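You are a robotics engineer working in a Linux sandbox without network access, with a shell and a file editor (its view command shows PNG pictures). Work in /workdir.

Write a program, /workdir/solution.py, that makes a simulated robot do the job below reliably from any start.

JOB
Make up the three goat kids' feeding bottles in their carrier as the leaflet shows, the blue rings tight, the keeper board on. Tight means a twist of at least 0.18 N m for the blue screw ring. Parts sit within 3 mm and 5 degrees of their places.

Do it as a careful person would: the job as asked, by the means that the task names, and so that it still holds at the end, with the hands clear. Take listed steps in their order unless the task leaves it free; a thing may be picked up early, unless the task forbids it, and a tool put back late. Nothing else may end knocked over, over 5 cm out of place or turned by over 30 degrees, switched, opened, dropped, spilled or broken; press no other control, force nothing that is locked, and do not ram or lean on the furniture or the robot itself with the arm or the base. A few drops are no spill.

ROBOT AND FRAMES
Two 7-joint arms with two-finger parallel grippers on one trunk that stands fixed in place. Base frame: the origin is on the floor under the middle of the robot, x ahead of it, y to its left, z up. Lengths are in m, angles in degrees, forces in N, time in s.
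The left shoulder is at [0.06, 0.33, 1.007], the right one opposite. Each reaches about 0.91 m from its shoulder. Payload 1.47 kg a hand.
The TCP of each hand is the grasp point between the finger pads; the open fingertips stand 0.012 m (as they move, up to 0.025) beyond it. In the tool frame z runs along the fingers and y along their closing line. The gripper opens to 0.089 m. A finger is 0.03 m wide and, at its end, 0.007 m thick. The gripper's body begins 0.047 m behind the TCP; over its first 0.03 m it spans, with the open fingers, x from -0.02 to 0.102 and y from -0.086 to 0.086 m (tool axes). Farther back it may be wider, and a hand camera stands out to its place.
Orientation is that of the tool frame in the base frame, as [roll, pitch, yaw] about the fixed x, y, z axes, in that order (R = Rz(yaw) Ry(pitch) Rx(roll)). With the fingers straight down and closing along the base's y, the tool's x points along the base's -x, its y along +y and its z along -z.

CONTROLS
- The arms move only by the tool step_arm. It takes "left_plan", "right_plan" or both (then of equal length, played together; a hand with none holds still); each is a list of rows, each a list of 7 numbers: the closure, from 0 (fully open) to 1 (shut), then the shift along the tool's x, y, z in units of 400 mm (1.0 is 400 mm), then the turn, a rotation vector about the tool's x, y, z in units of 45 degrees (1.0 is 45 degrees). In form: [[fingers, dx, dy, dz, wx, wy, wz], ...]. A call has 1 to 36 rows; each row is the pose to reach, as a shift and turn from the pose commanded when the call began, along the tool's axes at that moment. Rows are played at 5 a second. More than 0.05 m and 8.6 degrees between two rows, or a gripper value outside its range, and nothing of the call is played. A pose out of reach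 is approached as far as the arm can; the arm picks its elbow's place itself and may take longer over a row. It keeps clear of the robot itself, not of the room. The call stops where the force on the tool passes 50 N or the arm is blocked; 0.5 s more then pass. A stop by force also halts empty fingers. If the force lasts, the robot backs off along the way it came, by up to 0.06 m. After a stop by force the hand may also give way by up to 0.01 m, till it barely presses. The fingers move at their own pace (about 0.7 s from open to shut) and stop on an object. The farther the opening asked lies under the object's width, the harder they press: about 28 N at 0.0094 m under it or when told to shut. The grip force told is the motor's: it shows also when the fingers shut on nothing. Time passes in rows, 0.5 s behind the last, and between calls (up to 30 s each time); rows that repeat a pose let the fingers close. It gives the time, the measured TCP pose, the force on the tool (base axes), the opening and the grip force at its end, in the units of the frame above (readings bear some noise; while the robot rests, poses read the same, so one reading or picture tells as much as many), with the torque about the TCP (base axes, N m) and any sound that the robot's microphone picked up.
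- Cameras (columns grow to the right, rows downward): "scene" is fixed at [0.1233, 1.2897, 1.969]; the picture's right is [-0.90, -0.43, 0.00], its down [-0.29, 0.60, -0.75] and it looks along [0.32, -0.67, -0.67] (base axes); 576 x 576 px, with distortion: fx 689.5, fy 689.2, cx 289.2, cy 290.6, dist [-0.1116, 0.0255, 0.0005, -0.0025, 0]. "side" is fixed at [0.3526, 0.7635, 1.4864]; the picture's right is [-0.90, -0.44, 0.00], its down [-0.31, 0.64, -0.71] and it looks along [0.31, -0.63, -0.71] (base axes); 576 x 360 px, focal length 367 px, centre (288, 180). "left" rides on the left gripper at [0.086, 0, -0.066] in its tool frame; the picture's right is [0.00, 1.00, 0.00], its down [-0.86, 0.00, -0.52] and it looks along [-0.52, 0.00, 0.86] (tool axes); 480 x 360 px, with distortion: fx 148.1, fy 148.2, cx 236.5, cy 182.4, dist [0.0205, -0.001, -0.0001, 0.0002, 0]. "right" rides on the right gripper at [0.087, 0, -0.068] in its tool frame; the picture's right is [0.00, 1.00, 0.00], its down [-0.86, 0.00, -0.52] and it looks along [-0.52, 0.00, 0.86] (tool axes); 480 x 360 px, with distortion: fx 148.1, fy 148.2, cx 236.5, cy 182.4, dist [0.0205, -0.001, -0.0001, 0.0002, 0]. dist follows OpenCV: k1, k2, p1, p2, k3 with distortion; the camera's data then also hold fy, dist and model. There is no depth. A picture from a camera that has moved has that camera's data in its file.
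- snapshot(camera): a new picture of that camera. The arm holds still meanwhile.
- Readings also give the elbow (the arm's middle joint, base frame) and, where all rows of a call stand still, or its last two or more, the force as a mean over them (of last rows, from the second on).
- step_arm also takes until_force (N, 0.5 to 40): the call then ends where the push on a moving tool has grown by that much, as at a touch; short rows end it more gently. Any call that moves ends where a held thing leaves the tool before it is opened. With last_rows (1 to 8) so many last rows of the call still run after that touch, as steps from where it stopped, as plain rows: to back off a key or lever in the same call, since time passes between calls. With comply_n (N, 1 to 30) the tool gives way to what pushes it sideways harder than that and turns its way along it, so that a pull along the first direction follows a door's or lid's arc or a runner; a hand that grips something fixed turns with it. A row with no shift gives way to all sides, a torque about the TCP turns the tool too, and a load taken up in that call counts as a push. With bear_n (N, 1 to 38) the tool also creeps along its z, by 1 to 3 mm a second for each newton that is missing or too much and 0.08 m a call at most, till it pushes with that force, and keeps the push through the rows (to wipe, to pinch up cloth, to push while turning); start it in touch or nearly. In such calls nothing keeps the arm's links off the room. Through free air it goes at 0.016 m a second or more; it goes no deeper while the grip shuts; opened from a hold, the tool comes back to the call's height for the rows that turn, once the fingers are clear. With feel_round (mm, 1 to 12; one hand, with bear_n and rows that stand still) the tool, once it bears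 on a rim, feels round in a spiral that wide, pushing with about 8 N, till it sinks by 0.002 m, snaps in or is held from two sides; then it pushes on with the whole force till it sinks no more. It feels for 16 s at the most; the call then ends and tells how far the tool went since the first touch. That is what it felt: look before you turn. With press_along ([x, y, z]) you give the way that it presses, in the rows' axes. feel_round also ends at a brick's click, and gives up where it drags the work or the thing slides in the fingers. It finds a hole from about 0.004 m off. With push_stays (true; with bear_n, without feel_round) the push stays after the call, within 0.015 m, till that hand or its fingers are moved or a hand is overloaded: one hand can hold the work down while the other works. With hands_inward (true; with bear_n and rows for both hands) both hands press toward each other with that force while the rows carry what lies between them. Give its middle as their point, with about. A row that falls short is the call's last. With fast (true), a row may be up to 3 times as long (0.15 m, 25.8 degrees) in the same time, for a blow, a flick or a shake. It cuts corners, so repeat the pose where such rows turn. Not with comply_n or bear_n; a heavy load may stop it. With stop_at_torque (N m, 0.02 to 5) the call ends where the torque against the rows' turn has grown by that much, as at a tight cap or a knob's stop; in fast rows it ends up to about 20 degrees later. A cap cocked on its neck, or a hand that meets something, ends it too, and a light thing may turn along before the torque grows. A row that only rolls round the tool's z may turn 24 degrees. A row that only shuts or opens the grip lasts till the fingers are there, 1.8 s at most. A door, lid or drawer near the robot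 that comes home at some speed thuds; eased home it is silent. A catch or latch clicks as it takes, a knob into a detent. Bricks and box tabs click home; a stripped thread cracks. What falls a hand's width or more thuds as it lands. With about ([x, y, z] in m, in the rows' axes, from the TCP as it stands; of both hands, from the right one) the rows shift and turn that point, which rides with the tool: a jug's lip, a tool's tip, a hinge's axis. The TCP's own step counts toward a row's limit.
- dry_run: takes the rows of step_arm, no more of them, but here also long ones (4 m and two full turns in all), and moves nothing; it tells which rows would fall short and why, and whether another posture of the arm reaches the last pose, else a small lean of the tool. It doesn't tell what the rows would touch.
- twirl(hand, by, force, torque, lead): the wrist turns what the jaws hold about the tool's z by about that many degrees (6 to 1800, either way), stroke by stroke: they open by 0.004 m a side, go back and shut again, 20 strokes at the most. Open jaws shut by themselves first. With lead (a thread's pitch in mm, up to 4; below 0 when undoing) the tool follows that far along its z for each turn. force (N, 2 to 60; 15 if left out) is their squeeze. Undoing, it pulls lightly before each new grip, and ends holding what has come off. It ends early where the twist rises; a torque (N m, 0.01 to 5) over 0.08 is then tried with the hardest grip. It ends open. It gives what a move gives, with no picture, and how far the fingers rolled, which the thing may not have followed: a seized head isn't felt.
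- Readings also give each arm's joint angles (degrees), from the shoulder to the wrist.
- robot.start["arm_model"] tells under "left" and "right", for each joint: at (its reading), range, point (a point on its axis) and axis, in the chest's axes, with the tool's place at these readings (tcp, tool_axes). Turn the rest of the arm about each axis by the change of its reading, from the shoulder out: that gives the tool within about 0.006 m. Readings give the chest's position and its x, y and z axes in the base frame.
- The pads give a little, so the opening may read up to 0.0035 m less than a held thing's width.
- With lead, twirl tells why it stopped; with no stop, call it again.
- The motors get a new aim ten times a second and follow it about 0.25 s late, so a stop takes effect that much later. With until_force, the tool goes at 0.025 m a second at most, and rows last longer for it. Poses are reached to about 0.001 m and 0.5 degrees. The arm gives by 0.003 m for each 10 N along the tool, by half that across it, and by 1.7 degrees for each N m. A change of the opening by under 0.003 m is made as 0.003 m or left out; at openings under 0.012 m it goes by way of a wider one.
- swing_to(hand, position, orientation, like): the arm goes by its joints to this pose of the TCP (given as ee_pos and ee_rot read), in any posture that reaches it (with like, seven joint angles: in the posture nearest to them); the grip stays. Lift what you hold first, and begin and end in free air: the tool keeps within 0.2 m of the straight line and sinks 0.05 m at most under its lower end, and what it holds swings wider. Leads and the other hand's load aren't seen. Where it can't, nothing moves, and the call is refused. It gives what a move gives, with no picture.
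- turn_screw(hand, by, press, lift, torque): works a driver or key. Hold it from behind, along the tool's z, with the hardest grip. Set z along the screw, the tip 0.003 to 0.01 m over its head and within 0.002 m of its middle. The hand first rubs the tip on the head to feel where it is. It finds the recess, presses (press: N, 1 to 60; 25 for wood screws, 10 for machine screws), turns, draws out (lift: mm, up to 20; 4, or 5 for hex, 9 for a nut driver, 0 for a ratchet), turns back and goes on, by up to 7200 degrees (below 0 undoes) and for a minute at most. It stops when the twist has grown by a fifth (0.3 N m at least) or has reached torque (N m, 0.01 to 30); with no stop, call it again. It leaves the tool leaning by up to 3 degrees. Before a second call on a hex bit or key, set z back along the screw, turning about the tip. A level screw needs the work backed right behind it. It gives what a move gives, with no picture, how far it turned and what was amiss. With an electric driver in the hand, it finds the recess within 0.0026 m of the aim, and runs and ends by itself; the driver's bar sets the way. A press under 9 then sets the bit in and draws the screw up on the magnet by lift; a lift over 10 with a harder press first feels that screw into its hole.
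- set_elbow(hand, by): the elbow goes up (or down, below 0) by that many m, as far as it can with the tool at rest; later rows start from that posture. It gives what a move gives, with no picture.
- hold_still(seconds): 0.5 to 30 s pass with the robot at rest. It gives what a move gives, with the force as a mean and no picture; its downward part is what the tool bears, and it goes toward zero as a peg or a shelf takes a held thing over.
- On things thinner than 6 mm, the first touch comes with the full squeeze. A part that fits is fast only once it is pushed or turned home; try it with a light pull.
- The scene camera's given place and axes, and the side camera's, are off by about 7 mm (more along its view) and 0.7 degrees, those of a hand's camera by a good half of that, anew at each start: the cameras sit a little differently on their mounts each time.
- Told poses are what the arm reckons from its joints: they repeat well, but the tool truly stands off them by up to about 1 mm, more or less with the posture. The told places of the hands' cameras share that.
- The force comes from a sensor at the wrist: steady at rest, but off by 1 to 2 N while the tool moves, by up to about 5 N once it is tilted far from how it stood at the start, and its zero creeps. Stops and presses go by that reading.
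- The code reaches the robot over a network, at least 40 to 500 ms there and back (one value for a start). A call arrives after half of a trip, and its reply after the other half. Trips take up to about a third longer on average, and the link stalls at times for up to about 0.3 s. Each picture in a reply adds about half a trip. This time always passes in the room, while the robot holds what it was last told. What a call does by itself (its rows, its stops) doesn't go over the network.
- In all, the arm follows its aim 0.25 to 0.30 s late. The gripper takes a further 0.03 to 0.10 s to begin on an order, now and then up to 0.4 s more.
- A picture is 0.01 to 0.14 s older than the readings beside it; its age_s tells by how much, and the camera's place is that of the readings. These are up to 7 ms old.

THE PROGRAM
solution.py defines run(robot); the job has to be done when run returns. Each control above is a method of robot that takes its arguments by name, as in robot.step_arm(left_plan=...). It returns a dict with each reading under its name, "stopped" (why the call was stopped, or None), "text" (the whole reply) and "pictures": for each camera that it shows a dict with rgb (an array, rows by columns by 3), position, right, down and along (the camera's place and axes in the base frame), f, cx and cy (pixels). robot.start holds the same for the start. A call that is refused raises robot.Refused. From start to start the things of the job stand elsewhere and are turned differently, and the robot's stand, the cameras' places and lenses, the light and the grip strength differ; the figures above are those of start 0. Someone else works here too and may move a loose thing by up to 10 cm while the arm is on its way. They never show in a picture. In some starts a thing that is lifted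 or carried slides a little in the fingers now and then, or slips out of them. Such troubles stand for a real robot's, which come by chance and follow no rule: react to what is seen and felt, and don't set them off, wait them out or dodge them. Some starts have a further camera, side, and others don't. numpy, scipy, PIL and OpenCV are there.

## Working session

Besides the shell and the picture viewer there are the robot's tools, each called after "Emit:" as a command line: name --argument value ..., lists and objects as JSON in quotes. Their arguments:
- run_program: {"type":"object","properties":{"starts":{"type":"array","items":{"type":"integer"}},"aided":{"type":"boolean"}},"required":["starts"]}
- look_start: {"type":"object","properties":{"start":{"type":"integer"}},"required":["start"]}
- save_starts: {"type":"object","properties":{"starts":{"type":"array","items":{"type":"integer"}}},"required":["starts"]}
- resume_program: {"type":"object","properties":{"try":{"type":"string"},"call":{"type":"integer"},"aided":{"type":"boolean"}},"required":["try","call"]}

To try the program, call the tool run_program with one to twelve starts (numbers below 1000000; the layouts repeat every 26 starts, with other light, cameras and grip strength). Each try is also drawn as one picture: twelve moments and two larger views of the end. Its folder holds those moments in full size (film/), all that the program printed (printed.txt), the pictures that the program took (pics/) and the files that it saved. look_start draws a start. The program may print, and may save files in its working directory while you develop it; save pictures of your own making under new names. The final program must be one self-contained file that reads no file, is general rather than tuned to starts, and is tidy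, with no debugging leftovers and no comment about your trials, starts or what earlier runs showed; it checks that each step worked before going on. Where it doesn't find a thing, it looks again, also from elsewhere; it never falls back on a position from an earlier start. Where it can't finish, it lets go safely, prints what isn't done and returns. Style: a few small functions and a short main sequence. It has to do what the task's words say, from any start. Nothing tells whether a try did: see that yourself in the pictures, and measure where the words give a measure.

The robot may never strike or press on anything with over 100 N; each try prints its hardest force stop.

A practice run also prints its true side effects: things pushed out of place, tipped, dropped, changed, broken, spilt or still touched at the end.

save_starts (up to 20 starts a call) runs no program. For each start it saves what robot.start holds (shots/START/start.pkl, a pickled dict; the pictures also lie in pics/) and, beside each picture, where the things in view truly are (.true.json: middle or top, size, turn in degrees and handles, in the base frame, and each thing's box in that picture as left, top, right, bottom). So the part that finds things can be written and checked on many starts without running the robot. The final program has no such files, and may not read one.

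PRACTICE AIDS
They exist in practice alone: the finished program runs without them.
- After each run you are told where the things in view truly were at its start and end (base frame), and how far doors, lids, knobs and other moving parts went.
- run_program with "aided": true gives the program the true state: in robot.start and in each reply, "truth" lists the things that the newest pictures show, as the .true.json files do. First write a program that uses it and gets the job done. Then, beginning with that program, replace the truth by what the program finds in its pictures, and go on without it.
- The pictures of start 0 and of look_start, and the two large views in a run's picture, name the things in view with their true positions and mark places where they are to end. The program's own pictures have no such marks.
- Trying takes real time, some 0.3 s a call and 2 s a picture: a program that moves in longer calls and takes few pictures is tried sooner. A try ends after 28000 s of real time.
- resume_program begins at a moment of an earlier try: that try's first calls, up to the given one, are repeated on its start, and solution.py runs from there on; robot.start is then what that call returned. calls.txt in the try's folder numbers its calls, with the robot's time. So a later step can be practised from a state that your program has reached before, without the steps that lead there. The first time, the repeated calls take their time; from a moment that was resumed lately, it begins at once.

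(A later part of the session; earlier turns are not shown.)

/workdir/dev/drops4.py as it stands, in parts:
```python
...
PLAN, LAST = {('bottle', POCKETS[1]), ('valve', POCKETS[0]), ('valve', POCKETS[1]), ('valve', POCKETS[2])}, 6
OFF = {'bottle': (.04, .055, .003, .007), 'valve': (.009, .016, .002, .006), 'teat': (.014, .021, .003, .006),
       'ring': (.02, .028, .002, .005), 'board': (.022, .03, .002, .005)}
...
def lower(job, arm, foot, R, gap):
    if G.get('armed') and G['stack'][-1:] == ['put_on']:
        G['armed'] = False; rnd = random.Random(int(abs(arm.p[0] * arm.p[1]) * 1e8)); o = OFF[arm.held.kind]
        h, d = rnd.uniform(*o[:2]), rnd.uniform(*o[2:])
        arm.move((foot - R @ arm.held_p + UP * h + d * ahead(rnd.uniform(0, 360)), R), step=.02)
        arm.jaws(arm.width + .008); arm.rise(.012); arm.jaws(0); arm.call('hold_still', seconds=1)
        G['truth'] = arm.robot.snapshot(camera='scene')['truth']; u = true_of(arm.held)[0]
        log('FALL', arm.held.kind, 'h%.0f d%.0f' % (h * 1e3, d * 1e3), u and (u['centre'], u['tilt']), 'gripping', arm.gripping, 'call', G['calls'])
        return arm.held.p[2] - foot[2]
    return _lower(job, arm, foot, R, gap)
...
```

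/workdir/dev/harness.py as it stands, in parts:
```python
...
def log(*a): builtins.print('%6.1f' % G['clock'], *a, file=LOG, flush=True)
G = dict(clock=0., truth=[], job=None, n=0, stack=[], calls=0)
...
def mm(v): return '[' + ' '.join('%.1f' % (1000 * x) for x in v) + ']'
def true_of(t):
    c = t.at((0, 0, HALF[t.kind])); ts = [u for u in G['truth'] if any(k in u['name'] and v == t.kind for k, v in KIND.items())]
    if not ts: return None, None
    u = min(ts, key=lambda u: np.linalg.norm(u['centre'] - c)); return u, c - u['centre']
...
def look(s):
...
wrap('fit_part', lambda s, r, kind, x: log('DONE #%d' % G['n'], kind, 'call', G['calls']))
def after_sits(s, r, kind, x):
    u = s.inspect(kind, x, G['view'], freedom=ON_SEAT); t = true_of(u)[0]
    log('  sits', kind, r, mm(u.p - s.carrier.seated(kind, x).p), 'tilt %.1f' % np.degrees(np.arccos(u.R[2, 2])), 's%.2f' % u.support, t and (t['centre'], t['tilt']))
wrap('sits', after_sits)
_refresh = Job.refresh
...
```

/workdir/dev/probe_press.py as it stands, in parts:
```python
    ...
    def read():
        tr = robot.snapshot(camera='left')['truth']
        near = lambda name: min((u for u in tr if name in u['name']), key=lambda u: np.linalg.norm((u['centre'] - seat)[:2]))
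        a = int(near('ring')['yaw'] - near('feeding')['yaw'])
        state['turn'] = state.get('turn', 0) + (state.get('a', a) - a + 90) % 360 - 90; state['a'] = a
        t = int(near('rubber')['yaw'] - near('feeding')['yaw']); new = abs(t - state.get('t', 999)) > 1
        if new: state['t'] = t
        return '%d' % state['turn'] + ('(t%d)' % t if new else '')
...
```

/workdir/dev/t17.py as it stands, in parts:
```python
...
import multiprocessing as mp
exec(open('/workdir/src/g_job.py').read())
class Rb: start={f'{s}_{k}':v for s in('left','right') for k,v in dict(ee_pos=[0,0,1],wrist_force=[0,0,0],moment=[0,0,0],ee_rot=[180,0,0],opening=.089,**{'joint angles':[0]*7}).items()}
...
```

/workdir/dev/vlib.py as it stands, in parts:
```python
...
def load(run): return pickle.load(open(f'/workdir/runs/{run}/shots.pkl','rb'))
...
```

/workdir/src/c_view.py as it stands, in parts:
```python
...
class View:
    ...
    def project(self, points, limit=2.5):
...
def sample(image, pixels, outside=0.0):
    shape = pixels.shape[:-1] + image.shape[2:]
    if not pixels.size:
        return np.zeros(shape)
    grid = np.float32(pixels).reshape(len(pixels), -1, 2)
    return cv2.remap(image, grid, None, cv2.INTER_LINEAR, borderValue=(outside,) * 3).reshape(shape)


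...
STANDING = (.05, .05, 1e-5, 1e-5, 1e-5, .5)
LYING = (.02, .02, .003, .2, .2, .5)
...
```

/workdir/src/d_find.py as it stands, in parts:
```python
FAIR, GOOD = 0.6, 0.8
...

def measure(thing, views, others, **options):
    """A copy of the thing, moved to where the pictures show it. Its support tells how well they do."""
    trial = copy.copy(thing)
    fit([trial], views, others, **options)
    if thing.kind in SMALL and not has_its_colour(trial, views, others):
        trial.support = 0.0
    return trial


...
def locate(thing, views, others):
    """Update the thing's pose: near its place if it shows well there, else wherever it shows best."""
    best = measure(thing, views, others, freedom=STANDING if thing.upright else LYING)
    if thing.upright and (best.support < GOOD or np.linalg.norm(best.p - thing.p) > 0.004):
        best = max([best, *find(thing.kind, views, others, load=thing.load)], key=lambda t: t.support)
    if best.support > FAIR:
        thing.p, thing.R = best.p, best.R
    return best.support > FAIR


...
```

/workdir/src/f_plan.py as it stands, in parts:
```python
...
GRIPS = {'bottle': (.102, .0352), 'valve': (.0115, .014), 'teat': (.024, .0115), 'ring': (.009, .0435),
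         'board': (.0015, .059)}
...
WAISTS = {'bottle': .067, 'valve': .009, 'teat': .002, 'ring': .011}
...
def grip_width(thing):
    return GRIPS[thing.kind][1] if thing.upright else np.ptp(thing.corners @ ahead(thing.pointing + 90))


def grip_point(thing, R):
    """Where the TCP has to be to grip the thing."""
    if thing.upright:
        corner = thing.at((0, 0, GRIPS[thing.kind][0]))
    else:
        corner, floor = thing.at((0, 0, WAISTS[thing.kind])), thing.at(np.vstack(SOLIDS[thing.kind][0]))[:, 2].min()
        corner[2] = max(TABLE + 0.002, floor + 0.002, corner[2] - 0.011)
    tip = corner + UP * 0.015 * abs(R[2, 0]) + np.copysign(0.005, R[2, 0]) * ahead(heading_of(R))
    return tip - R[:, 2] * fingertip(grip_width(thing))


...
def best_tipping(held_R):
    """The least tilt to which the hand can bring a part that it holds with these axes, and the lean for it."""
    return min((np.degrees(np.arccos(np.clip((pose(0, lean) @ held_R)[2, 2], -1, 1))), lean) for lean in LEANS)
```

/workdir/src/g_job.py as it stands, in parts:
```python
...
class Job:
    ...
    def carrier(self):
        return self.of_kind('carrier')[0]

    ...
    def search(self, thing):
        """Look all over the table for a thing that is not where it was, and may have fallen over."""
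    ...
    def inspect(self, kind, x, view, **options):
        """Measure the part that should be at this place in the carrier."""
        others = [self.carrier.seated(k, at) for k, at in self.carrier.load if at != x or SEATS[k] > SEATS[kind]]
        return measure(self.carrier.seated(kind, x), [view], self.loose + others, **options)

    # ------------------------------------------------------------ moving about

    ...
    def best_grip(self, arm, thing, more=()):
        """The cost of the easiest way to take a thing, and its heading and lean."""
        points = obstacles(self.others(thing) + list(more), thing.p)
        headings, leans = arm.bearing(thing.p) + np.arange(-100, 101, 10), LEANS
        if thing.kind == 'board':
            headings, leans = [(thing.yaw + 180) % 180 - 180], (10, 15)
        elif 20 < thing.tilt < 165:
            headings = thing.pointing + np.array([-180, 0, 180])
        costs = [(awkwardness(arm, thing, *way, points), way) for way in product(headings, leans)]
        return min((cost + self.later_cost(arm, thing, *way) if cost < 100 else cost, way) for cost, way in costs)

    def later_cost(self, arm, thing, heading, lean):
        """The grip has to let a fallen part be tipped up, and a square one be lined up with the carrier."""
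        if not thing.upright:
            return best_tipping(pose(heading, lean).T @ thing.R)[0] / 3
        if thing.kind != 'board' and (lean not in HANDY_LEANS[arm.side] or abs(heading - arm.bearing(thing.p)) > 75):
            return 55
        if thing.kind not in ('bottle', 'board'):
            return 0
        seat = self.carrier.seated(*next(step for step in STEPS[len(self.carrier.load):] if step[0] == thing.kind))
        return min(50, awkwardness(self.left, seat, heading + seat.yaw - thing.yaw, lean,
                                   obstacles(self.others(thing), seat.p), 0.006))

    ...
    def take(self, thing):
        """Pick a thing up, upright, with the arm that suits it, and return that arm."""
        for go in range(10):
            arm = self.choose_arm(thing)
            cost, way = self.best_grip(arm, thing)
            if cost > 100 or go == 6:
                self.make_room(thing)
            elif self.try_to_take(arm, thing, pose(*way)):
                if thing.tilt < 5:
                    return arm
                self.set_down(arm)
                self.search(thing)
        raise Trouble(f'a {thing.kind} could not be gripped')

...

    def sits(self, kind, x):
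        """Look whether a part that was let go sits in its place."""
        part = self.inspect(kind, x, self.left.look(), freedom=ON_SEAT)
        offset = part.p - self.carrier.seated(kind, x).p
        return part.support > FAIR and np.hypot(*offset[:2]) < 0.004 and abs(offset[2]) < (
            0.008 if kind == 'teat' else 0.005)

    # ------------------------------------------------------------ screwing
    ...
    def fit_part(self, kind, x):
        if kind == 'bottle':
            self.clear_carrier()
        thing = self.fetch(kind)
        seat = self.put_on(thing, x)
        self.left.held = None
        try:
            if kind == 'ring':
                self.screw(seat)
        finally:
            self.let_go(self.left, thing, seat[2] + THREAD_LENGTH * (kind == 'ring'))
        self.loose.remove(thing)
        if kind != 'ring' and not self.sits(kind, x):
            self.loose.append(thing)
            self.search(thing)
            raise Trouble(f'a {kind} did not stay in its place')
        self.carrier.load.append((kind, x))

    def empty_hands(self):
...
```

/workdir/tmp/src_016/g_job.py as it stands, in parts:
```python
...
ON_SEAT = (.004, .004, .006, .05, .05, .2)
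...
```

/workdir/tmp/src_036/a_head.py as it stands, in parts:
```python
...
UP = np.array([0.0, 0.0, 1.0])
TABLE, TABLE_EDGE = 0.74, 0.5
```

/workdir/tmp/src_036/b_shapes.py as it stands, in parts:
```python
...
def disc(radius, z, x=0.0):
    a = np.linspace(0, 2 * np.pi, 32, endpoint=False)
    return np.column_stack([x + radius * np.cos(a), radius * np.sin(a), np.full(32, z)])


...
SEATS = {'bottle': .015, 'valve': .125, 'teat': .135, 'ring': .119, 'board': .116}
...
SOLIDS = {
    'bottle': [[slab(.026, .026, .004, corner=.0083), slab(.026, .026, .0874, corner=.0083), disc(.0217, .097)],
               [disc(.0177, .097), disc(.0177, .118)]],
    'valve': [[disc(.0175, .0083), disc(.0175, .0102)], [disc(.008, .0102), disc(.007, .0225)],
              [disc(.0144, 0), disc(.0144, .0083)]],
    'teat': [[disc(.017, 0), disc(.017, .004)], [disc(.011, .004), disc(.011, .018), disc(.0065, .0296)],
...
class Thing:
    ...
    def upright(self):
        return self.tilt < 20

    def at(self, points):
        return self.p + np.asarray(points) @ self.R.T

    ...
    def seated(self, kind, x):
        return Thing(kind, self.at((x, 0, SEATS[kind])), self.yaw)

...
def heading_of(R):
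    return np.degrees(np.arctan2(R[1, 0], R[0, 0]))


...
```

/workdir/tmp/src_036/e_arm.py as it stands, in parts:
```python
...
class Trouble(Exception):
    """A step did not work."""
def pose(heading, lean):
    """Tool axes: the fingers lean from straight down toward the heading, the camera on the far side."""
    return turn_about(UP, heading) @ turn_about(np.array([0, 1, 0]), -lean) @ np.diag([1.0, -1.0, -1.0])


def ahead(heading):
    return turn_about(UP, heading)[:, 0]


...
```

```bash
cd /workdir; python3 - <<'EOF'
def sub(path, a, b):
    s = open(path).read(); assert s.count(a) == 1, (path, a, s.count(a)); open(path, 'w').write(s.replace(a, b))
sub('src/b_shapes.py', '''        return self.tilt < 20
''', '''        return self.tilt < 8

    @property
    def fallen(self):
        return self.tilt > 60
''')
sub('src/d_find.py', '''def measure(thing, views, others, **options):
''', '''def shows_bore(view, valve):
    """Whether the dark bore shows in the middle of the valve's stem, as it does unless the valve is cocked."""
    bore, stem = (sample(view.rgb[..., 0], view.project(valve.at(disc(r, .0225)))).min() for r in (.0005, .0045))
    return bore < 0.85 * stem


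def measure(thing, views, others, **options):
''')
sub('src/d_find.py', '''    best = measure(thing, views, others, freedom=STANDING if thing.upright else LYING)
''', '''    best = measure(thing, views, others, freedom=LYING if thing.fallen else STANDING)
''')
sub('src/f_plan.py', '''    return GRIPS[thing.kind][1] if thing.upright else np.ptp(thing.corners @ ahead(thing.pointing + 90))
''', '''    return np.ptp(thing.corners @ ahead(thing.pointing + 90)) if thing.fallen else GRIPS[thing.kind][1]
''')
sub('src/f_plan.py', '''    if thing.upright:
        corner = thing.at((0, 0, GRIPS[thing.kind][0]))
    else:
        corner, floor = thing.at((0, 0, WAISTS[thing.kind])), thing.at(np.vstack(SOLIDS[thing.kind][0]))[:, 2].min()
        corner[2] = max(TABLE + 0.002, floor + 0.002, corner[2] - 0.011)
    tip = corner + UP * 0.015 * abs(R[2, 0]) + np.copysign(0.005, R[2, 0]) * ahead(heading_of(R))
''', '''    if thing.fallen:
        corner, up = thing.at((0, 0, WAISTS[thing.kind])), UP
        corner[2] = max(TABLE + 0.002, corner[2] - 0.011)
    else:
        corner, up = thing.at((0, 0, GRIPS[thing.kind][0])), thing.R[:, 2]
    slope = up @ R[:, 0]
    tip = corner + up * 0.015 * abs(slope) + np.copysign(0.005, slope) * np.cross(up, R[:, 1])
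''')
sub('src/g_job.py', '''        elif 20 < thing.tilt < 165:
''', '''        elif not thing.upright and thing.tilt < 165:
''')
sub('src/g_job.py', '''        """The grip has to let a fallen part be tipped up, and a square one be lined up with the carrier."""
        if not thing.upright:
            return best_tipping(pose(heading, lean).T @ thing.R)[0] / 3
''', '''        """The grip has to let a tilted part be tipped up, and a square one be lined up with the carrier."""
        if not thing.upright:
            tilt, last_lean = best_tipping(pose(heading, lean).T @ thing.R)
            return tilt / 3 + (0 if thing.fallen else abs(last_lean - 15) / 3)
''')
sub('src/g_job.py', '''                if thing.tilt < 5:
''', '''                if thing.upright:
''')
sub('src/g_job.py', '''        others = [self.carrier.seated(k, at) for k, at in self.carrier.load if at != x or SEATS[k] > SEATS[kind]]
        return measure(self.carrier.seated(kind, x), [view], self.loose + others, **options)
''', '''        others = [self.carrier.seated(k, at) for k, at in self.carrier.load if at != x or SEATS[k] > SEATS[kind]]
        others += [t for t in self.loose if t.kind != kind]
        return measure(self.carrier.seated(kind, x), [view], others, **options)
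''')
sub('src/g_job.py', '''    def sits(self, kind, x):
        """Look whether a part that was let go sits in its place."""
        part = self.inspect(kind, x, self.left.look(), freedom=ON_SEAT)
        offset = part.p - self.carrier.seated(kind, x).p
        return part.support > FAIR and np.hypot(*offset[:2]) < 0.004 and abs(offset[2]) < (
            0.008 if kind == 'teat' else 0.005)
''', '''    def is_home(self, part, x):
        offset, sunk = part.p - self.carrier.seated(part.kind, x).p, 0.008 if part.kind == 'teat' else 0.005
        return part.upright and np.hypot(*offset[:2]) < 0.004 and abs(offset[2]) < sunk

    def sits(self, thing, x):
        """Look whether a part that was let go is in its place: from above, and if in doubt from all round."""
        view = self.left.look()
        part = self.inspect(thing.kind, x, view, freedom=ON_SEAT)
        if part.support > FAIR and self.is_home(part, x) and (part.kind != 'valve' or shows_bore(view, part)):
            return True
        self.search(thing)
        return self.is_home(thing, x)
''')
sub('src/g_job.py', '''        self.loose.remove(thing)
        if kind != 'ring' and not self.sits(kind, x):
            self.loose.append(thing)
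            self.search(thing)
            raise Trouble(f'a {kind} did not stay in its place')
        self.carrier.load.append((kind, x))
''', '''        if kind != 'ring' and not self.sits(thing, x):
            raise Trouble(f'a {kind} did not stay in its place')
        self.loose.remove(thing)
        self.carrier.load.append((kind, x))
''')
sub('dev/harness.py', '''def after_sits(s, r, kind, x):
    u = s.inspect(kind, x, G['view'], freedom=ON_SEAT); t = true_of(u)[0]
    log('  sits', kind, r, mm(u.p - s.carrier.seated(kind, x).p), 'tilt %.1f' % np.degrees(np.arccos(u.R[2, 2])), 's%.2f' % u.support, t and (t['centre'], t['tilt']))
''', '''def after_sits(s, r, thing, x):
    t = true_of(thing)[0]
    log('  sits', thing.kind, r, t and (t['centre'], t['tilt']))
''')
EOF
grep -n "upright\|fallen" src/*.py | grep -v "^src/b_"
```

```text
src/d_find.py:31:def candidates(kind, views, known, count, load=(), fallen=False):
src/d_find.py:34:    if fallen and kind == 'bottle':
src/d_find.py:105:def fallen_poses(guess):
src/d_find.py:129:    for guess in candidates(kind, views, known, 2, fallen=True) if kind in RESTS else ():
src/d_find.py:130:        trials = [measure(fallen, nearest(views, guess), known, freedom=LYING) for fallen in fallen_poses(guess)]
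src/d_find.py:131:        found += [t for t in trials if not t.upright or t.p[2] > TABLE + 0.008]
src/d_find.py:142:    best = measure(thing, views, others, freedom=LYING if thing.fallen else STANDING)
src/d_find.py:143:    if thing.upright and (best.support < GOOD or np.linalg.norm(best.p - thing.p) > 0.004):
src/f_plan.py:8:# Parts that have fallen over are taken by their widest section, which is this far from their foot.
src/f_plan.py:50:    return np.ptp(thing.corners @ ahead(thing.pointing + 90)) if thing.fallen else GRIPS[thing.kind][1]
src/f_plan.py:55:    if thing.fallen:
src/g_job.py:78:        """Look all over the table for a thing that is not where it was, and may have fallen over."""
src/g_job.py:130:        elif not thing.upright and thing.tilt < 165:
src/g_job.py:137:        if not thing.upright:
src/g_job.py:139:            return tilt / 3 + (0 if thing.fallen else abs(last_lean - 15) / 3)
src/g_job.py:189:        """Pick a thing up, upright, with the arm that suits it, and return that arm."""
src/g_job.py:196:                if thing.upright:
src/g_job.py:267:        later = [(self.left, 20)] if thing.upright else [(arm, LEANS[0]), (arm, LEANS[-1])]
src/g_job.py:281:        square = arm.held and arm.held.kind not in SMALL and arm.held.upright
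src/g_job.py:285:        """Stand the held thing on a free place on the table, as nearly upright as the hand can lean."""
src/g_job.py:287:        lean, allowed = (arm.lean, 0.012) if thing.upright else (best_tipping(arm.held_R)[1], 0.04)
src/g_job.py:311:        """The tool's axes for seating the held thing upright."""
src/g_job.py:313:        upright = turn_about(UP, self.carrier.yaw) @ arm.held_R.T
src/g_job.py:315:            return upright
src/g_job.py:316:        lean, points = np.degrees(np.arcsin(upright[2, 0])), obstacles(self.others(thing), foot)
src/g_job.py:320:        return turn_about(UP, heading - heading_of(upright)) @ upright
src/g_job.py:357:        return part.upright and np.hypot(*offset[:2]) < 0.004 and abs(offset[2]) < sunk
```

```bash
cd /workdir; sed -i 's/return self.tilt > 60/return self.tilt > 55/' src/b_shapes.py
sed -i 's/square = arm.held and arm.held.kind not in SMALL and arm.held.upright/square = arm.held and arm.held.kind not in SMALL and not arm.held.fallen/' src/g_job.py
sed -i "s/^PLAN, LAST = .*/PLAN, LAST = {('valve', x) for x in POCKETS}, 6/; s/'valve': (.009, .016, .002, .006)/'valve': (.009, .016, .004, .006)/" dev/drops4.py
dev/mk h; cat dev/drops4.py >> solution.py; python3 -m py_compile solution.py
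```

```text
1227 solution.py
```

Emit:
run_program --starts '[127,133,135,137,138]' --aided true

```text
start 127: the program ran to its end; ended at 793 s after 392 calls; force stops 0; side effects: none; picture: runs/058_start127/film.png
truly, at the start (base frame, m): wooden bottle carrier middle [0.707, 0.144, 0.807], turned -80.0 degrees; square feeding bottle middle [0.559, 0.391, 0.799], turned -101.0 degrees; yellow flow valve middle [0.57, 0.004, 0.751], turned -77.0 degrees; red rubber teat middle [0.685, -0.071, 0.764], turned -97.0 degrees; square feeding bottle middle [0.57, 0.523, 0.799], turned -60.0 degrees; yellow flow valve middle [0.547, -0.113, 0.751], turned -123.0 degrees; red rubber teat middle [0.692, -0.138, 0.764], turned -89.0 degrees; square feeding bottle middle [0.694, 0.409, 0.799], turned -83.0 degrees; yellow flow valve middle [0.618, -0.112, 0.751], turned -67.0 degrees; red rubber teat middle [0.677, -0.251, 0.764], turned -96.0 degrees; dark keeper board middle [0.557, 0.188, 0.746], turned -93.0 degrees; blue screw ring middle [0.769, -0.088, 0.751], turned -4.0 degrees; blue screw ring middle [0.858, -0.164, 0.751], turned -14.0 degrees; blue screw ring middle [0.777, -0.161, 0.751], turned 26.0 degrees
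truly, at the end (base frame, m): wooden bottle carrier middle [0.706, 0.144, 0.807], turned -81.0 degrees; square feeding bottle middle [0.692, 0.226, 0.814], turned -81.0 degrees; yellow flow valve middle [0.691, 0.226, 0.876], turned -37.0 degrees; red rubber teat middle [0.685, -0.071, 0.764], turned -97.0 degrees; square feeding bottle middle [0.72, 0.061, 0.814], turned -81.0 degrees; yellow flow valve middle [0.706, 0.143, 0.876], turned 170.0 degrees; red rubber teat middle [0.692, -0.138, 0.764], turned -89.0 degrees; square feeding bottle middle [0.706, 0.144, 0.814], turned -82.0 degrees; yellow flow valve middle [0.72, 0.061, 0.876], turned -85.0 degrees; red rubber teat middle [0.677, -0.251, 0.764], turned -96.0 degrees; dark keeper board middle [0.557, 0.188, 0.746], turned -93.0 degrees; blue screw ring middle [0.769, -0.088, 0.751], turned -4.0 degrees; blue screw ring middle [0.858, -0.164, 0.751], turned -14.0 degrees; blue screw ring middle [0.777, -0.161, 0.751], turned 26.0 degrees

start 133: the program ran to its end; ended at 848 s after 379 calls; force stops 0; side effects: none; picture: runs/058_start133/film.png
truly, at the start (base frame, m): wooden bottle carrier middle [0.729, 0.147, 0.807], turned -85.0 degrees; square feeding bottle middle [0.617, 0.328, 0.799], turned -79.0 degrees; yellow flow valve middle [0.556, -0.063, 0.751], turned -68.0 degrees; red rubber teat middle [0.649, -0.064, 0.764], turned -100.0 degrees; square feeding bottle middle [0.697, 0.531, 0.799], turned -89.0 degrees; yellow flow valve middle [0.567, -0.132, 0.751], turned -82.0 degrees; red rubber teat middle [0.745, -0.164, 0.764], turned -108.0 degrees; square feeding bottle middle [0.708, 0.397, 0.799], turned -98.0 degrees; yellow flow valve middle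 [0.621, -0.193, 0.751], turned -117.0 degrees; red rubber teat middle [0.683, -0.224, 0.764], turned -77.0 degrees; dark keeper board middle [0.586, 0.122, 0.746], turned -89.0 degrees; blue screw ring middle [0.745, -0.079, 0.751], turned 28.0 degrees; blue screw ring middle [0.832, -0.025, 0.751], turned 34.0 degrees; blue screw ring middle [0.88, -0.106, 0.751], turned 23.0 degrees
truly, at the end (base frame, m): wooden bottle carrier middle [0.729, 0.147, 0.807], turned -85.0 degrees; square feeding bottle middle [0.737, 0.064, 0.814], turned -84.0 degrees; yellow flow valve middle [0.729, 0.147, 0.876], turned -136.0 degrees; red rubber teat middle [0.649, -0.064, 0.764], turned -100.0 degrees; square feeding bottle middle [0.721, 0.231, 0.814], turned -85.0 degrees; yellow flow valve middle [0.737, 0.064, 0.876], turned -42.0 degrees; red rubber teat middle [0.745, -0.164, 0.764], turned -108.0 degrees; square feeding bottle middle [0.73, 0.147, 0.814], turned -84.0 degrees; yellow flow valve middle [0.721, 0.23, 0.876], turned -145.0 degrees; red rubber teat middle [0.683, -0.224, 0.764], turned -77.0 degrees; dark keeper board middle [0.586, 0.122, 0.746], turned -89.0 degrees; blue screw ring middle [0.745, -0.079, 0.751], turned 28.0 degrees; blue screw ring middle [0.832, -0.025, 0.751], turned 34.0 degrees; blue screw ring middle [0.88, -0.106, 0.751], turned 23.0 degrees

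start 135: the program ran to its end; ended at 701 s after 383 calls; force stops 0; side effects: none; picture: runs/058_start135/film.png
truly, at the start (base frame, m): wooden bottle carrier middle [0.71, 0.15, 0.807], turned -84.0 degrees; square feeding bottle middle [0.549, 0.409, 0.799], turned -82.0 degrees; yellow flow valve middle [0.644, -0.123, 0.751], turned -99.0 degrees; red rubber teat middle [0.556, -0.007, 0.764], turned -112.0 degrees; square feeding bottle middle [0.632, 0.501, 0.799], turned -76.0 degrees; yellow flow valve middle [0.593, -0.066, 0.751], turned -101.0 degrees; red rubber teat middle [0.654, -0.043, 0.764], turned -95.0 degrees; square feeding bottle middle [0.742, 0.449, 0.799], turned -51.0 degrees; yellow flow valve middle [0.567, -0.163, 0.751], turned -55.0 degrees; red rubber teat middle [0.742, -0.19, 0.764], turned -60.0 degrees; dark keeper board middle [0.574, 0.183, 0.746], turned -99.0 degrees; blue screw ring middle [0.739, -0.065, 0.751], turned -30.0 degrees; blue screw ring middle [0.845, -0.101, 0.751], turned 16.0 degrees; blue screw ring middle [0.892, -0.181, 0.751], turned -30.0 degrees
truly, at the end (base frame, m): wooden bottle carrier middle [0.71, 0.15, 0.807], turned -84.0 degrees; square feeding bottle middle [0.71, 0.15, 0.814], turned -85.0 degrees; yellow flow valve middle [0.719, 0.066, 0.876], turned -110.0 degrees; red rubber teat middle [0.556, -0.007, 0.764], turned -112.0 degrees; square feeding bottle middle [0.7, 0.234, 0.814], turned -84.0 degrees; yellow flow valve middle [0.71, 0.149, 0.876], turned -55.0 degrees; red rubber teat middle [0.654, -0.043, 0.764], turned -95.0 degrees; square feeding bottle middle [0.719, 0.067, 0.814], turned -83.0 degrees; yellow flow valve middle [0.699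, 0.234, 0.876], turned 76.0 degrees; red rubber teat middle [0.742, -0.19, 0.764], turned -60.0 degrees; dark keeper board middle [0.574, 0.183, 0.746], turned -99.0 degrees; blue screw ring middle [0.739, -0.065, 0.751], turned -30.0 degrees; blue screw ring middle [0.845, -0.101, 0.751], turned 16.0 degrees; blue screw ring middle [0.892, -0.181, 0.751], turned -30.0 degrees

start 137: the program ran to its end; ended at 637 s after 375 calls; force stops 0; side effects: none; picture: runs/058_start137/film.png
truly, at the start (base frame, m): wooden bottle carrier middle [0.742, 0.172, 0.807], turned -107.0 degrees; square feeding bottle middle [0.611, 0.343, 0.799], turned -83.0 degrees; yellow flow valve middle [0.572, -0.042, 0.751], turned -91.0 degrees; red rubber teat middle [0.669, -0.044, 0.764], turned -93.0 degrees; square feeding bottle middle [0.561, 0.449, 0.799], turned -107.0 degrees; yellow flow valve middle [0.555, -0.108, 0.751], turned -97.0 degrees; red rubber teat middle [0.67, -0.138, 0.764], turned -68.0 degrees; square feeding bottle middle [0.67, 0.468, 0.799], turned -94.0 degrees; yellow flow valve middle [0.591, -0.245, 0.751], turned -90.0 degrees; red rubber teat middle [0.658, -0.2, 0.764], turned -116.0 degrees; dark keeper board middle [0.579, 0.138, 0.746], turned -90.0 degrees; blue screw ring middle [0.767, -0.058, 0.751], turned -24.0 degrees; blue screw ring middle [0.854, -0.086, 0.751], turned 14.0 degrees; blue screw ring middle [0.751, -0.173, 0.751], turned 28.0 degrees
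truly, at the end (base frame, m): wooden bottle carrier middle [0.742, 0.172, 0.807], turned -107.0 degrees; square feeding bottle middle [0.741, 0.172, 0.814], turned -108.0 degrees; yellow flow valve middle [0.717, 0.09, 0.876], turned 4.0 degrees; red rubber teat middle [0.669, -0.044, 0.764], turned -93.0 degrees; square feeding bottle middle [0.717, 0.091, 0.814], turned -107.0 degrees; yellow flow valve middle [0.742, 0.172, 0.876], turned -19.0 degrees; red rubber teat middle [0.67, -0.138, 0.764], turned -68.0 degrees; square feeding bottle middle [0.767, 0.253, 0.814], turned -107.0 degrees; yellow flow valve middle [0.766, 0.252, 0.876], turned -41.0 degrees; red rubber teat middle [0.658, -0.2, 0.764], turned -116.0 degrees; dark keeper board middle [0.579, 0.138, 0.746], turned -90.0 degrees; blue screw ring middle [0.767, -0.058, 0.751], turned -24.0 degrees; blue screw ring middle [0.854, -0.086, 0.751], turned 14.0 degrees; blue screw ring middle [0.751, -0.173, 0.751], turned 28.0 degrees

start 138: the program ran to its end; ended at 636 s after 314 calls; force stops 0; side effects: none; picture: runs/058_start138/film.png
truly, at the start (base frame, m): wooden bottle carrier middle [0.71, 0.151, 0.807], turned -99.0 degrees; square feeding bottle middle [0.572, 0.382, 0.799], turned -108.0 degrees; yellow flow valve middle [0.565, -0.02, 0.751], turned -73.0 degrees; red rubber teat middle [0.689, -0.069, 0.764], turned -91.0 degrees; square feeding bottle middle [0.603, 0.51, 0.799], turned -123.0 degrees; yellow flow valve middle [0.589, -0.131, 0.751], turned -127.0 degrees; red rubber teat middle [0.669, -0.124, 0.764], turned -90.0 degrees; square feeding bottle middle [0.772, 0.429, 0.799], turned -109.0 degrees; yellow flow valve middle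 [0.585, -0.243, 0.751], turned -122.0 degrees; red rubber teat middle [0.681, -0.22, 0.764], turned -55.0 degrees; dark keeper board middle [0.571, 0.169, 0.746], turned -84.0 degrees; blue screw ring middle [0.755, -0.101, 0.751], turned 22.0 degrees; blue screw ring middle [0.855, -0.129, 0.751], turned -1.0 degrees; blue screw ring middle [0.75, -0.201, 0.751], turned 30.0 degrees
truly, at the end (base frame, m): wooden bottle carrier middle [0.71, 0.151, 0.807], turned -99.0 degrees; square feeding bottle middle [0.696, 0.067, 0.814], turned -99.0 degrees; yellow flow valve middle [0.709, 0.15, 0.876], turned -76.0 degrees; red rubber teat middle [0.689, -0.069, 0.764], turned -91.0 degrees; square feeding bottle middle [0.722, 0.235, 0.814], turned -99.0 degrees; yellow flow valve middle [0.696, 0.067, 0.876], turned -82.0 degrees; red rubber teat middle [0.669, -0.124, 0.764], turned -90.0 degrees; square feeding bottle middle [0.709, 0.151, 0.814], turned -99.0 degrees; yellow flow valve middle [0.722, 0.234, 0.876], turned -80.0 degrees; red rubber teat middle [0.681, -0.22, 0.764], turned -55.0 degrees; dark keeper board middle [0.571, 0.169, 0.746], turned -84.0 degrees; blue screw ring middle [0.755, -0.101, 0.751], turned 22.0 degrees; blue screw ring middle [0.855, -0.129, 0.751], turned -1.0 degrees; blue screw ring middle [0.75, -0.201, 0.751], turned 30.0 degrees
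```

```bash
cd /workdir; for d in runs/058*; do echo "== $d"; grep -E "FALL|sits|SEARCHED|TROUBLE|REJ|UNSEEN|take.*False|set_down|Error|SLIP|DROP|TEXT" $d/log.txt | sed -E 's/ q\[[^]]*\]//; s/ f \[[^]]*\]//; s/gripping //' | grep -v "sits bottle True" | cut -c1-120 | head -40; done
```

```text
== runs/058_start127
 220.2 FALL valve h13 d4 ([0.719, 0.061, 0.881], 28) False call 100
 260.8   SEARCHED valve e[-0.1 -0.7 -0.4] tilt28/28 s0.86/222
 260.8   sits valve False ([0.719, 0.061, 0.881], 28)
 260.8 TROUBLE in fit_part a valve did not stay in its place call 123
 308.9 set_down right [ 0.605 -0.184  0.823]
 352.7   SEARCHED valve e[-0.5 0.0 0.4] tilt0/0 s0.86/222
 393.9   sits valve True ([0.72, 0.061, 0.876], 0)
 424.0 FALL valve h15 d4 ([0.706, 0.143, 0.881], 27) False call 204
 463.2   SEARCHED valve e[0.1 -0.1 -0.6] tilt27/23 s0.84/208
 463.2   sits valve False ([0.706, 0.143, 0.881], 27)
 463.2 TROUBLE in fit_part a valve did not stay in its place call 227
 518.9 set_down left [0.774 0.499 0.824]
 555.6   SEARCHED valve e[-2.2 -0.9 0.4] tilt0/0 s0.84/208
 598.0   sits valve True ([0.706, 0.143, 0.876], 0)
 627.4 FALL valve h14 d6 ([0.692, 0.227, 0.881], 34) False call 309
 666.7   SEARCHED valve e[0.1 -0.3 -0.5] tilt34/36 s0.86/235
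 666.7   sits valve False ([0.692, 0.227, 0.881], 34)
 666.7 TROUBLE in fit_part a valve did not stay in its place call 332
 698.3    SLIP? #98 valve e[-1.9 -1.7 0.4] tilt2/1 s0.86/235 open 0.0141
 709.9 set_down left [0.626 0.421 0.826]
 747.0   SEARCHED valve e[-1.8 -0.7 0.4] tilt0/0 s0.86/235
 787.7   sits valve True ([0.691, 0.226, 0.876], 0)
== runs/058_start133
 230.1 FALL valve h11 d4 ([0.736, 0.064, 0.881], 28) False call 95
 274.0   SEARCHED valve e[1.1 1.1 -0.9] tilt28/29 s0.89/226
 274.0   sits valve False ([0.736, 0.064, 0.881], 28)
 274.0 TROUBLE in fit_part a valve did not stay in its place call 118
 323.5 set_down left [0.767 0.537 0.824]
 365.1   SEARCHED valve e[-1.0 0.1 0.4] tilt0/0 s0.89/226
 408.1   sits valve True ([0.737, 0.064, 0.876], 0)
 436.7 FALL valve h11 d6 ([0.73, 0.146, 0.881], 24) False call 190
 480.8   SEARCHED valve e[-0.5 1.4 -0.3] tilt24/25 s0.92/228
 480.8   sits valve False ([0.73, 0.146, 0.881], 24)
 480.8 TROUBLE in fit_part a valve did not stay in its place call 213
 514.5    SLIP? #67 valve e[-0.0 -0.5 -0.3] tilt2/6 s0.92/228 open 0.014
 520.0    SLIP? #68 valve e[-0.8 -0.0 -0.8] tilt2/6 s0.92/228 open 0.014
 537.0 set_down left [0.78  0.538 0.824]
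 577.9   SEARCHED valve e[-0.2 1.1 0.4] tilt0/0 s0.92/228
 627.4   sits valve True ([0.729, 0.147, 0.876], 0)
 660.0 FALL valve h16 d6 ([0.721, 0.23, 0.881], 35) False call 295
 703.9   SEARCHED valve e[0.2 1.4 -1.0] tilt35/38 s0.90/198
 703.9   sits valve False ([0.721, 0.23, 0.881], 35)
 703.9 TROUBLE in fit_part a valve did not stay in its place call 318
 739.5    SLIP? #97 valve e[0.6 2.4 -1.1] tilt9/2 s0.90/198 open 0.014
 745.8    SLIP? #98 valve e[0.4 1.9 -2.5] tilt8/2 s0.90/198 open 0.014
 758.3 set_down left [0.769 0.537 0.827]
 799.5   SEARCHED valve e[-1.2 0.1 0.4] tilt0/0 s0.90/198
 841.9   sits valve True ([0.721, 0.23, 0.876], 0)
== runs/058_start135
 192.7 FALL valve h12 d5 ([0.72, 0.067, 0.881], 34) False call 94
 227.7   SEARCHED valve e[-1.5 -0.9 -0.3] tilt34/32 s0.87/230
 227.7   sits valve False ([0.72, 0.067, 0.881], 34)
 227.7 TROUBLE in fit_part a valve did not stay in its place call 117
 262.2    SLIP? #38 valve e[-2.3 -1.9 0.2] tilt2/1 s0.87/230 open 0.014
 274.4 set_down left [0.628 0.422 0.826]
 307.0   SEARCHED valve e[-0.7 -0.1 0.4] tilt0/0 s0.87/230
 344.8   sits valve True ([0.719, 0.066, 0.876], 0)
 370.2 FALL valve h12 d6 ([0.71, 0.15, 0.881], 37) False call 198
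 404.5   SEARCHED valve e[-0.5 -1.0 -0.4] tilt37/35 s0.89/243
 404.5   sits valve False ([0.71, 0.15, 0.881], 37)
 404.5 TROUBLE in fit_part a valve did not stay in its place call 221
 450.4 set_down left [0.628 0.401 0.827]
 483.1   SEARCHED valve e[-0.3 -0.3 0.4] tilt0/0 s0.89/243
 517.8   sits valve True ([0.71, 0.149, 0.876], 0)
 544.9 FALL valve h12 d5 ([0.7, 0.234, 0.881], 17) False call 299
 579.8   SEARCHED valve e[-0.9 -0.7 -0.3] tilt17/19 s0.86/209
 579.8   sits valve False ([0.7, 0.234, 0.881], 17)
 579.8 TROUBLE in fit_part a valve did not stay in its place call 322
 628.0 set_down left [0.776 0.419 0.825]
 661.4   SEARCHED valve e[-0.9 -1.0 0.4] tilt0/0 s0.86/209
 696.9   sits valve True ([0.699, 0.234, 0.876], 0)
== runs/058_start137
 175.4 FALL valve h9 d5 ([0.717, 0.09, 0.881], 24) False call 90
 207.3   SEARCHED valve e[0.7 0.2 -0.6] tilt24/23 s0.92/243
 207.3   sits valve False ([0.717, 0.09, 0.881], 24)
 207.3 TROUBLE in fit_part a valve did not stay in its place call 113
 253.9 set_down left [0.778 0.4   0.824]
 284.8   SEARCHED valve e[0.3 -0.1 0.4] tilt0/0 s0.92/243
 316.3   sits valve True ([0.717, 0.09, 0.876], 0)
 337.9 FALL valve h10 d4 ([0.742, 0.171, 0.881], 19) False call 189
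 369.6   SEARCHED valve e[0.3 0.5 -0.5] tilt19/19 s0.87/206
 369.6   sits valve False ([0.742, 0.171, 0.881], 19)
 369.6 TROUBLE in fit_part a valve did not stay in its place call 212
 395.4    SLIP? #67 valve e[-0.9 -1.5 -0.4] tilt4/10 s0.87/206 open 0.014
 405.9 set_down left [0.598 0.359 0.823]
 435.9   SEARCHED valve e[1.2 0.7 0.4] tilt0/0 s0.87/206
 472.5   sits valve True ([0.742, 0.172, 0.876], 0)
 496.5 FALL valve h16 d5 ([0.767, 0.253, 0.881], 46) False call 289
 528.2   SEARCHED valve e[0.5 0.0 -0.0] tilt46/40 s0.88/171
 528.2   sits valve False ([0.767, 0.253, 0.881], 46)
 528.2 TROUBLE in fit_part a valve did not stay in its place call 312
 555.8    SLIP? #96 valve e[-0.2 0.4 0.3] tilt4/0 s0.88/171 open 0.014
 567.6 set_down left [0.609 0.36  0.827]
 597.5   SEARCHED valve e[1.3 -0.2 0.4] tilt0/0 s0.88/171
 632.7   sits valve True ([0.766, 0.252, 0.876], 0)
== runs/058_start138
 224.1 FALL valve h16 d6 ([0.697, 0.067, 0.881], 35) False call 101
 264.4   SEARCHED valve e[-0.2 0.0 0.2] tilt35/32 s0.87/224
 264.4   sits valve False ([0.697, 0.067, 0.881], 35)
 264.4 TROUBLE in fit_part a valve did not stay in its place call 124
 301.5    SLIP? #38 valve e[-2.7 -1.3 -0.1] tilt5/2 s0.87/224 open 0.0141
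 317.1 set_down left [0.665 0.381 0.827]
 354.5   SEARCHED valve e[0.2 0.6 0.4] tilt0/0 s0.87/224
 392.1   sits valve True ([0.696, 0.067, 0.876], 0)
 420.3 FALL valve h9 d6 ([0.709, 0.151, 0.881], 24) False call 203
 460.9   SEARCHED valve e[-0.6 -0.5 -1.0] tilt24/24 s0.90/253
 460.9   sits valve False ([0.709, 0.151, 0.881], 24)
 460.9 TROUBLE in fit_part a valve did not stay in its place call 226
 515.3 set_down left [0.771 0.4   0.825]
 552.5   SEARCHED valve e[0.4 0.5 0.4] tilt0/0 s0.90/253
 596.0   sits valve True ([0.709, 0.15, 0.876], 0)
 627.6 FALL valve h14 d4 ([0.722, 0.234, 0.876], 0) False call 309
 631.1   sits valve True ([0.722, 0.234, 0.876], 0)
```

```bash
cd /workdir; cp -r src tmp/src_058; sed -i "s/^PLAN, LAST = .*/PLAN, LAST = {('teat', POCKETS[1]), ('ring', POCKETS[1]), ('board', 0.0)}, 13/; s/'teat': (.014, .021, .003, .006)/'teat': (.014, .021, .002, .004)/" dev/drops4.py
dev/mk h; cat dev/drops4.py >> solution.py; python3 -m py_compile solution.py
```

```text
1227 solution.py
```

Emit:
run_program --starts '[139,140,141,142]' --aided true

```text
start 139: the program ran to its end; ended at 911 s after 479 calls; force stops 0; side effects: none; picture: runs/059_start139/film.png
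truly, at the start (base frame, m): wooden bottle carrier middle [0.73, 0.18, 0.807], turned -82.0 degrees; square feeding bottle middle [0.588, 0.381, 0.799], turned -75.0 degrees; yellow flow valve middle [0.605, -0.044, 0.751], turned -83.0 degrees; red rubber teat middle [0.706, -0.076, 0.764], turned -113.0 degrees; square feeding bottle middle [0.583, 0.481, 0.799], turned -98.0 degrees; yellow flow valve middle [0.543, -0.15, 0.751], turned -89.0 degrees; red rubber teat middle [0.719, -0.148, 0.764], turned -94.0 degrees; square feeding bottle middle [0.693, 0.405, 0.799], turned -59.0 degrees; yellow flow valve middle [0.67, -0.237, 0.751], turned -75.0 degrees; red rubber teat middle [0.646, -0.116, 0.764], turned -96.0 degrees; dark keeper board middle [0.614, 0.187, 0.746], turned -91.0 degrees; blue screw ring middle [0.768, -0.037, 0.751], turned -3.0 degrees; blue screw ring middle [0.793, -0.123, 0.751], turned 27.0 degrees; blue screw ring middle [0.795, -0.212, 0.751], turned 28.0 degrees
truly, at the end (base frame, m): wooden bottle carrier middle [0.731, 0.18, 0.807], turned -83.0 degrees; square feeding bottle middle [0.731, 0.18, 0.814], turned -85.0 degrees; yellow flow valve middle [0.731, 0.181, 0.876], turned -72.0 degrees; red rubber teat middle [0.731, 0.181, 0.899], turned -128.0 degrees; square feeding bottle middle [0.721, 0.263, 0.814], turned -85.0 degrees; yellow flow valve middle [0.742, 0.097, 0.876], turned -68.0 degrees; red rubber teat middle [0.721, 0.263, 0.899], turned -67.0 degrees; square feeding bottle middle [0.742, 0.097, 0.814], turned -83.0 degrees; yellow flow valve middle [0.721, 0.263, 0.876], turned -40.0 degrees; red rubber teat middle [0.742, 0.097, 0.899], turned -81.0 degrees; dark keeper board middle [0.732, 0.18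, 0.862], turned -83.0 degrees; blue screw ring middle [0.742, 0.097, 0.87], turned -56.0 degrees; blue screw ring middle [0.731, 0.18, 0.87], turned 56.0 degrees; blue screw ring middle [0.721, 0.263, 0.87], turned 42.0 degrees

start 140: the program ran to its end; ended at 1160 s after 630 calls; force stops 0; side effects: none; picture: runs/059_start140/film.png
truly, at the start (base frame, m): wooden bottle carrier middle [0.711, 0.188, 0.807], turned -96.0 degrees; square feeding bottle middle [0.597, 0.4, 0.799], turned -82.0 degrees; yellow flow valve middle [0.555, -0.058, 0.751], turned -70.0 degrees; red rubber teat middle [0.642, 0.008, 0.764], turned -92.0 degrees; square feeding bottle middle [0.587, 0.495, 0.799], turned -107.0 degrees; yellow flow valve middle [0.613, -0.056, 0.751], turned -79.0 degrees; red rubber teat middle [0.674, -0.098, 0.764], turned -116.0 degrees; square feeding bottle middle [0.807, 0.397, 0.799], turned -71.0 degrees; yellow flow valve middle [0.553, -0.173, 0.751], turned -110.0 degrees; red rubber teat middle [0.683, -0.163, 0.764], turned -62.0 degrees; dark keeper board middle [0.553, 0.147, 0.746], turned -90.0 degrees; blue screw ring middle [0.736, -0.038, 0.751], turned 4.0 degrees; blue screw ring middle [0.802, -0.135, 0.751], turned -12.0 degrees; blue screw ring middle [0.76, -0.242, 0.751], turned 28.0 degrees
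truly, at the end (base frame, m): wooden bottle carrier middle [0.711, 0.188, 0.807], turned -97.0 degrees; square feeding bottle middle [0.71, 0.188, 0.814], turned -97.0 degrees; yellow flow valve middle [0.701, 0.104, 0.876], turned -51.0 degrees; red rubber teat middle [0.71, 0.188, 0.899], turned -152.0 degrees; square feeding bottle middle [0.701, 0.104, 0.814], turned -98.0 degrees; yellow flow valve middle [0.72, 0.271, 0.876], turned -54.0 degrees; red rubber teat middle [0.701, 0.104, 0.899], turned -100.0 degrees; square feeding bottle middle [0.72, 0.272, 0.814], turned -9.0 degrees; yellow flow valve middle [0.71, 0.188, 0.876], turned -84.0 degrees; red rubber teat middle [0.72, 0.272, 0.899], turned -34.0 degrees; dark keeper board middle [0.712, 0.188, 0.862], turned -97.0 degrees; blue screw ring middle [0.701, 0.104, 0.87], turned -30.0 degrees; blue screw ring middle [0.71, 0.188, 0.87], turned 21.0 degrees; blue screw ring middle [0.72, 0.272, 0.87], turned 36.0 degrees

start 141: the program ran to its end; ended at 942 s after 509 calls; force stops 0; side effects: none; picture: runs/059_start141/film.png
truly, at the start (base frame, m): wooden bottle carrier middle [0.695, 0.189, 0.807], turned -84.0 degrees; square feeding bottle middle [0.617, 0.401, 0.799], turned -100.0 degrees; yellow flow valve middle [0.572, -0.005, 0.751], turned -63.0 degrees; red rubber teat middle [0.679, -0.058, 0.764], turned -101.0 degrees; square feeding bottle middle [0.622, 0.504, 0.799], turned -104.0 degrees; yellow flow valve middle [0.593, -0.12, 0.751], turned -70.0 degrees; red rubber teat middle [0.682, -0.125, 0.764], turned -69.0 degrees; square feeding bottle middle [0.718, 0.417, 0.799], turned -100.0 degrees; yellow flow valve middle [0.547, -0.194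, 0.751], turned -82.0 degrees; red rubber teat middle [0.651, -0.212, 0.764], turned -63.0 degrees; dark keeper board middle [0.59, 0.193, 0.746], turned -92.0 degrees; blue screw ring middle [0.768, -0.038, 0.751], turned -2.0 degrees; blue screw ring middle [0.858, -0.168, 0.751], turned -22.0 degrees; blue screw ring middle [0.736, -0.191, 0.751], turned 5.0 degrees
truly, at the end (base frame, m): wooden bottle carrier middle [0.695, 0.189, 0.807], turned -84.0 degrees; square feeding bottle middle [0.685, 0.272, 0.814], turned -85.0 degrees; yellow flow valve middle [0.705, 0.105, 0.876], turned -50.0 degrees; red rubber teat middle [0.705, 0.105, 0.899], turned -89.0 degrees; square feeding bottle middle [0.704, 0.105, 0.814], turned -83.0 degrees; yellow flow valve middle [0.685, 0.272, 0.876], turned -35.0 degrees; red rubber teat middle [0.584, 0.251, 0.763], turned -120.0 degrees; square feeding bottle middle [0.694, 0.188, 0.814], turned -84.0 degrees; yellow flow valve middle [0.694, 0.189, 0.876], turned -44.0 degrees; red rubber teat middle [0.651, -0.212, 0.764], turned -63.0 degrees; dark keeper board middle [0.59, 0.193, 0.746], turned -92.0 degrees; blue screw ring middle [0.768, -0.038, 0.751], turned -2.0 degrees; blue screw ring middle [0.858, -0.168, 0.751], turned -22.0 degrees; blue screw ring middle [0.736, -0.191, 0.751], turned 5.0 degrees

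start 142: the program ran to its end; ended at 574 s after 335 calls; force stops 0; side effects: none; picture: runs/059_start142/film.png
truly, at the start (base frame, m): wooden bottle carrier middle [0.735, 0.137, 0.807], turned -81.0 degrees; square feeding bottle middle [0.618, 0.389, 0.799], turned -55.0 degrees; yellow flow valve middle [0.57, -0.011, 0.751], turned -86.0 degrees; red rubber teat middle [0.662, -0.068, 0.764], turned -111.0 degrees; square feeding bottle middle [0.574, 0.495, 0.799], turned -85.0 degrees; yellow flow valve middle [0.562, -0.111, 0.751], turned -89.0 degrees; red rubber teat middle [0.689, -0.133, 0.764], turned -93.0 degrees; square feeding bottle middle [0.715, 0.394, 0.799], turned -100.0 degrees; yellow flow valve middle [0.627, -0.131, 0.751], turned -57.0 degrees; red rubber teat middle [0.676, -0.244, 0.764], turned -87.0 degrees; dark keeper board middle [0.569, 0.175, 0.746], turned -94.0 degrees; blue screw ring middle [0.772, -0.075, 0.751], turned 12.0 degrees; blue screw ring middle [0.891, -0.132, 0.751], turned -32.0 degrees; blue screw ring middle [0.746, -0.218, 0.751], turned 2.0 degrees
truly, at the end (base frame, m): wooden bottle carrier middle [0.735, 0.137, 0.807], turned -81.0 degrees; square feeding bottle middle [0.748, 0.055, 0.814], turned -80.0 degrees; yellow flow valve middle [0.722, 0.221, 0.876], turned -62.0 degrees; red rubber teat middle [0.748, 0.055, 0.899], turned -101.0 degrees; square feeding bottle middle [0.735, 0.137, 0.814], turned -80.0 degrees; yellow flow valve middle [0.735, 0.137, 0.876], turned -63.0 degrees; red rubber teat middle [0.735, 0.137, 0.899], turned -73.0 degrees; square feeding bottle middle [0.721, 0.221, 0.814], turned -82.0 degrees; yellow flow valve middle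 [0.748, 0.055, 0.876], turned -39.0 degrees; red rubber teat middle [0.721, 0.221, 0.899], turned -55.0 degrees; dark keeper board middle [0.569, 0.175, 0.746], turned -94.0 degrees; blue screw ring middle [0.78, 0.36, 0.751], turned 39.0 degrees; blue screw ring middle [0.891, -0.132, 0.751], turned -32.0 degrees; blue screw ring middle [0.746, -0.218, 0.751], turned 2.0 degrees
```

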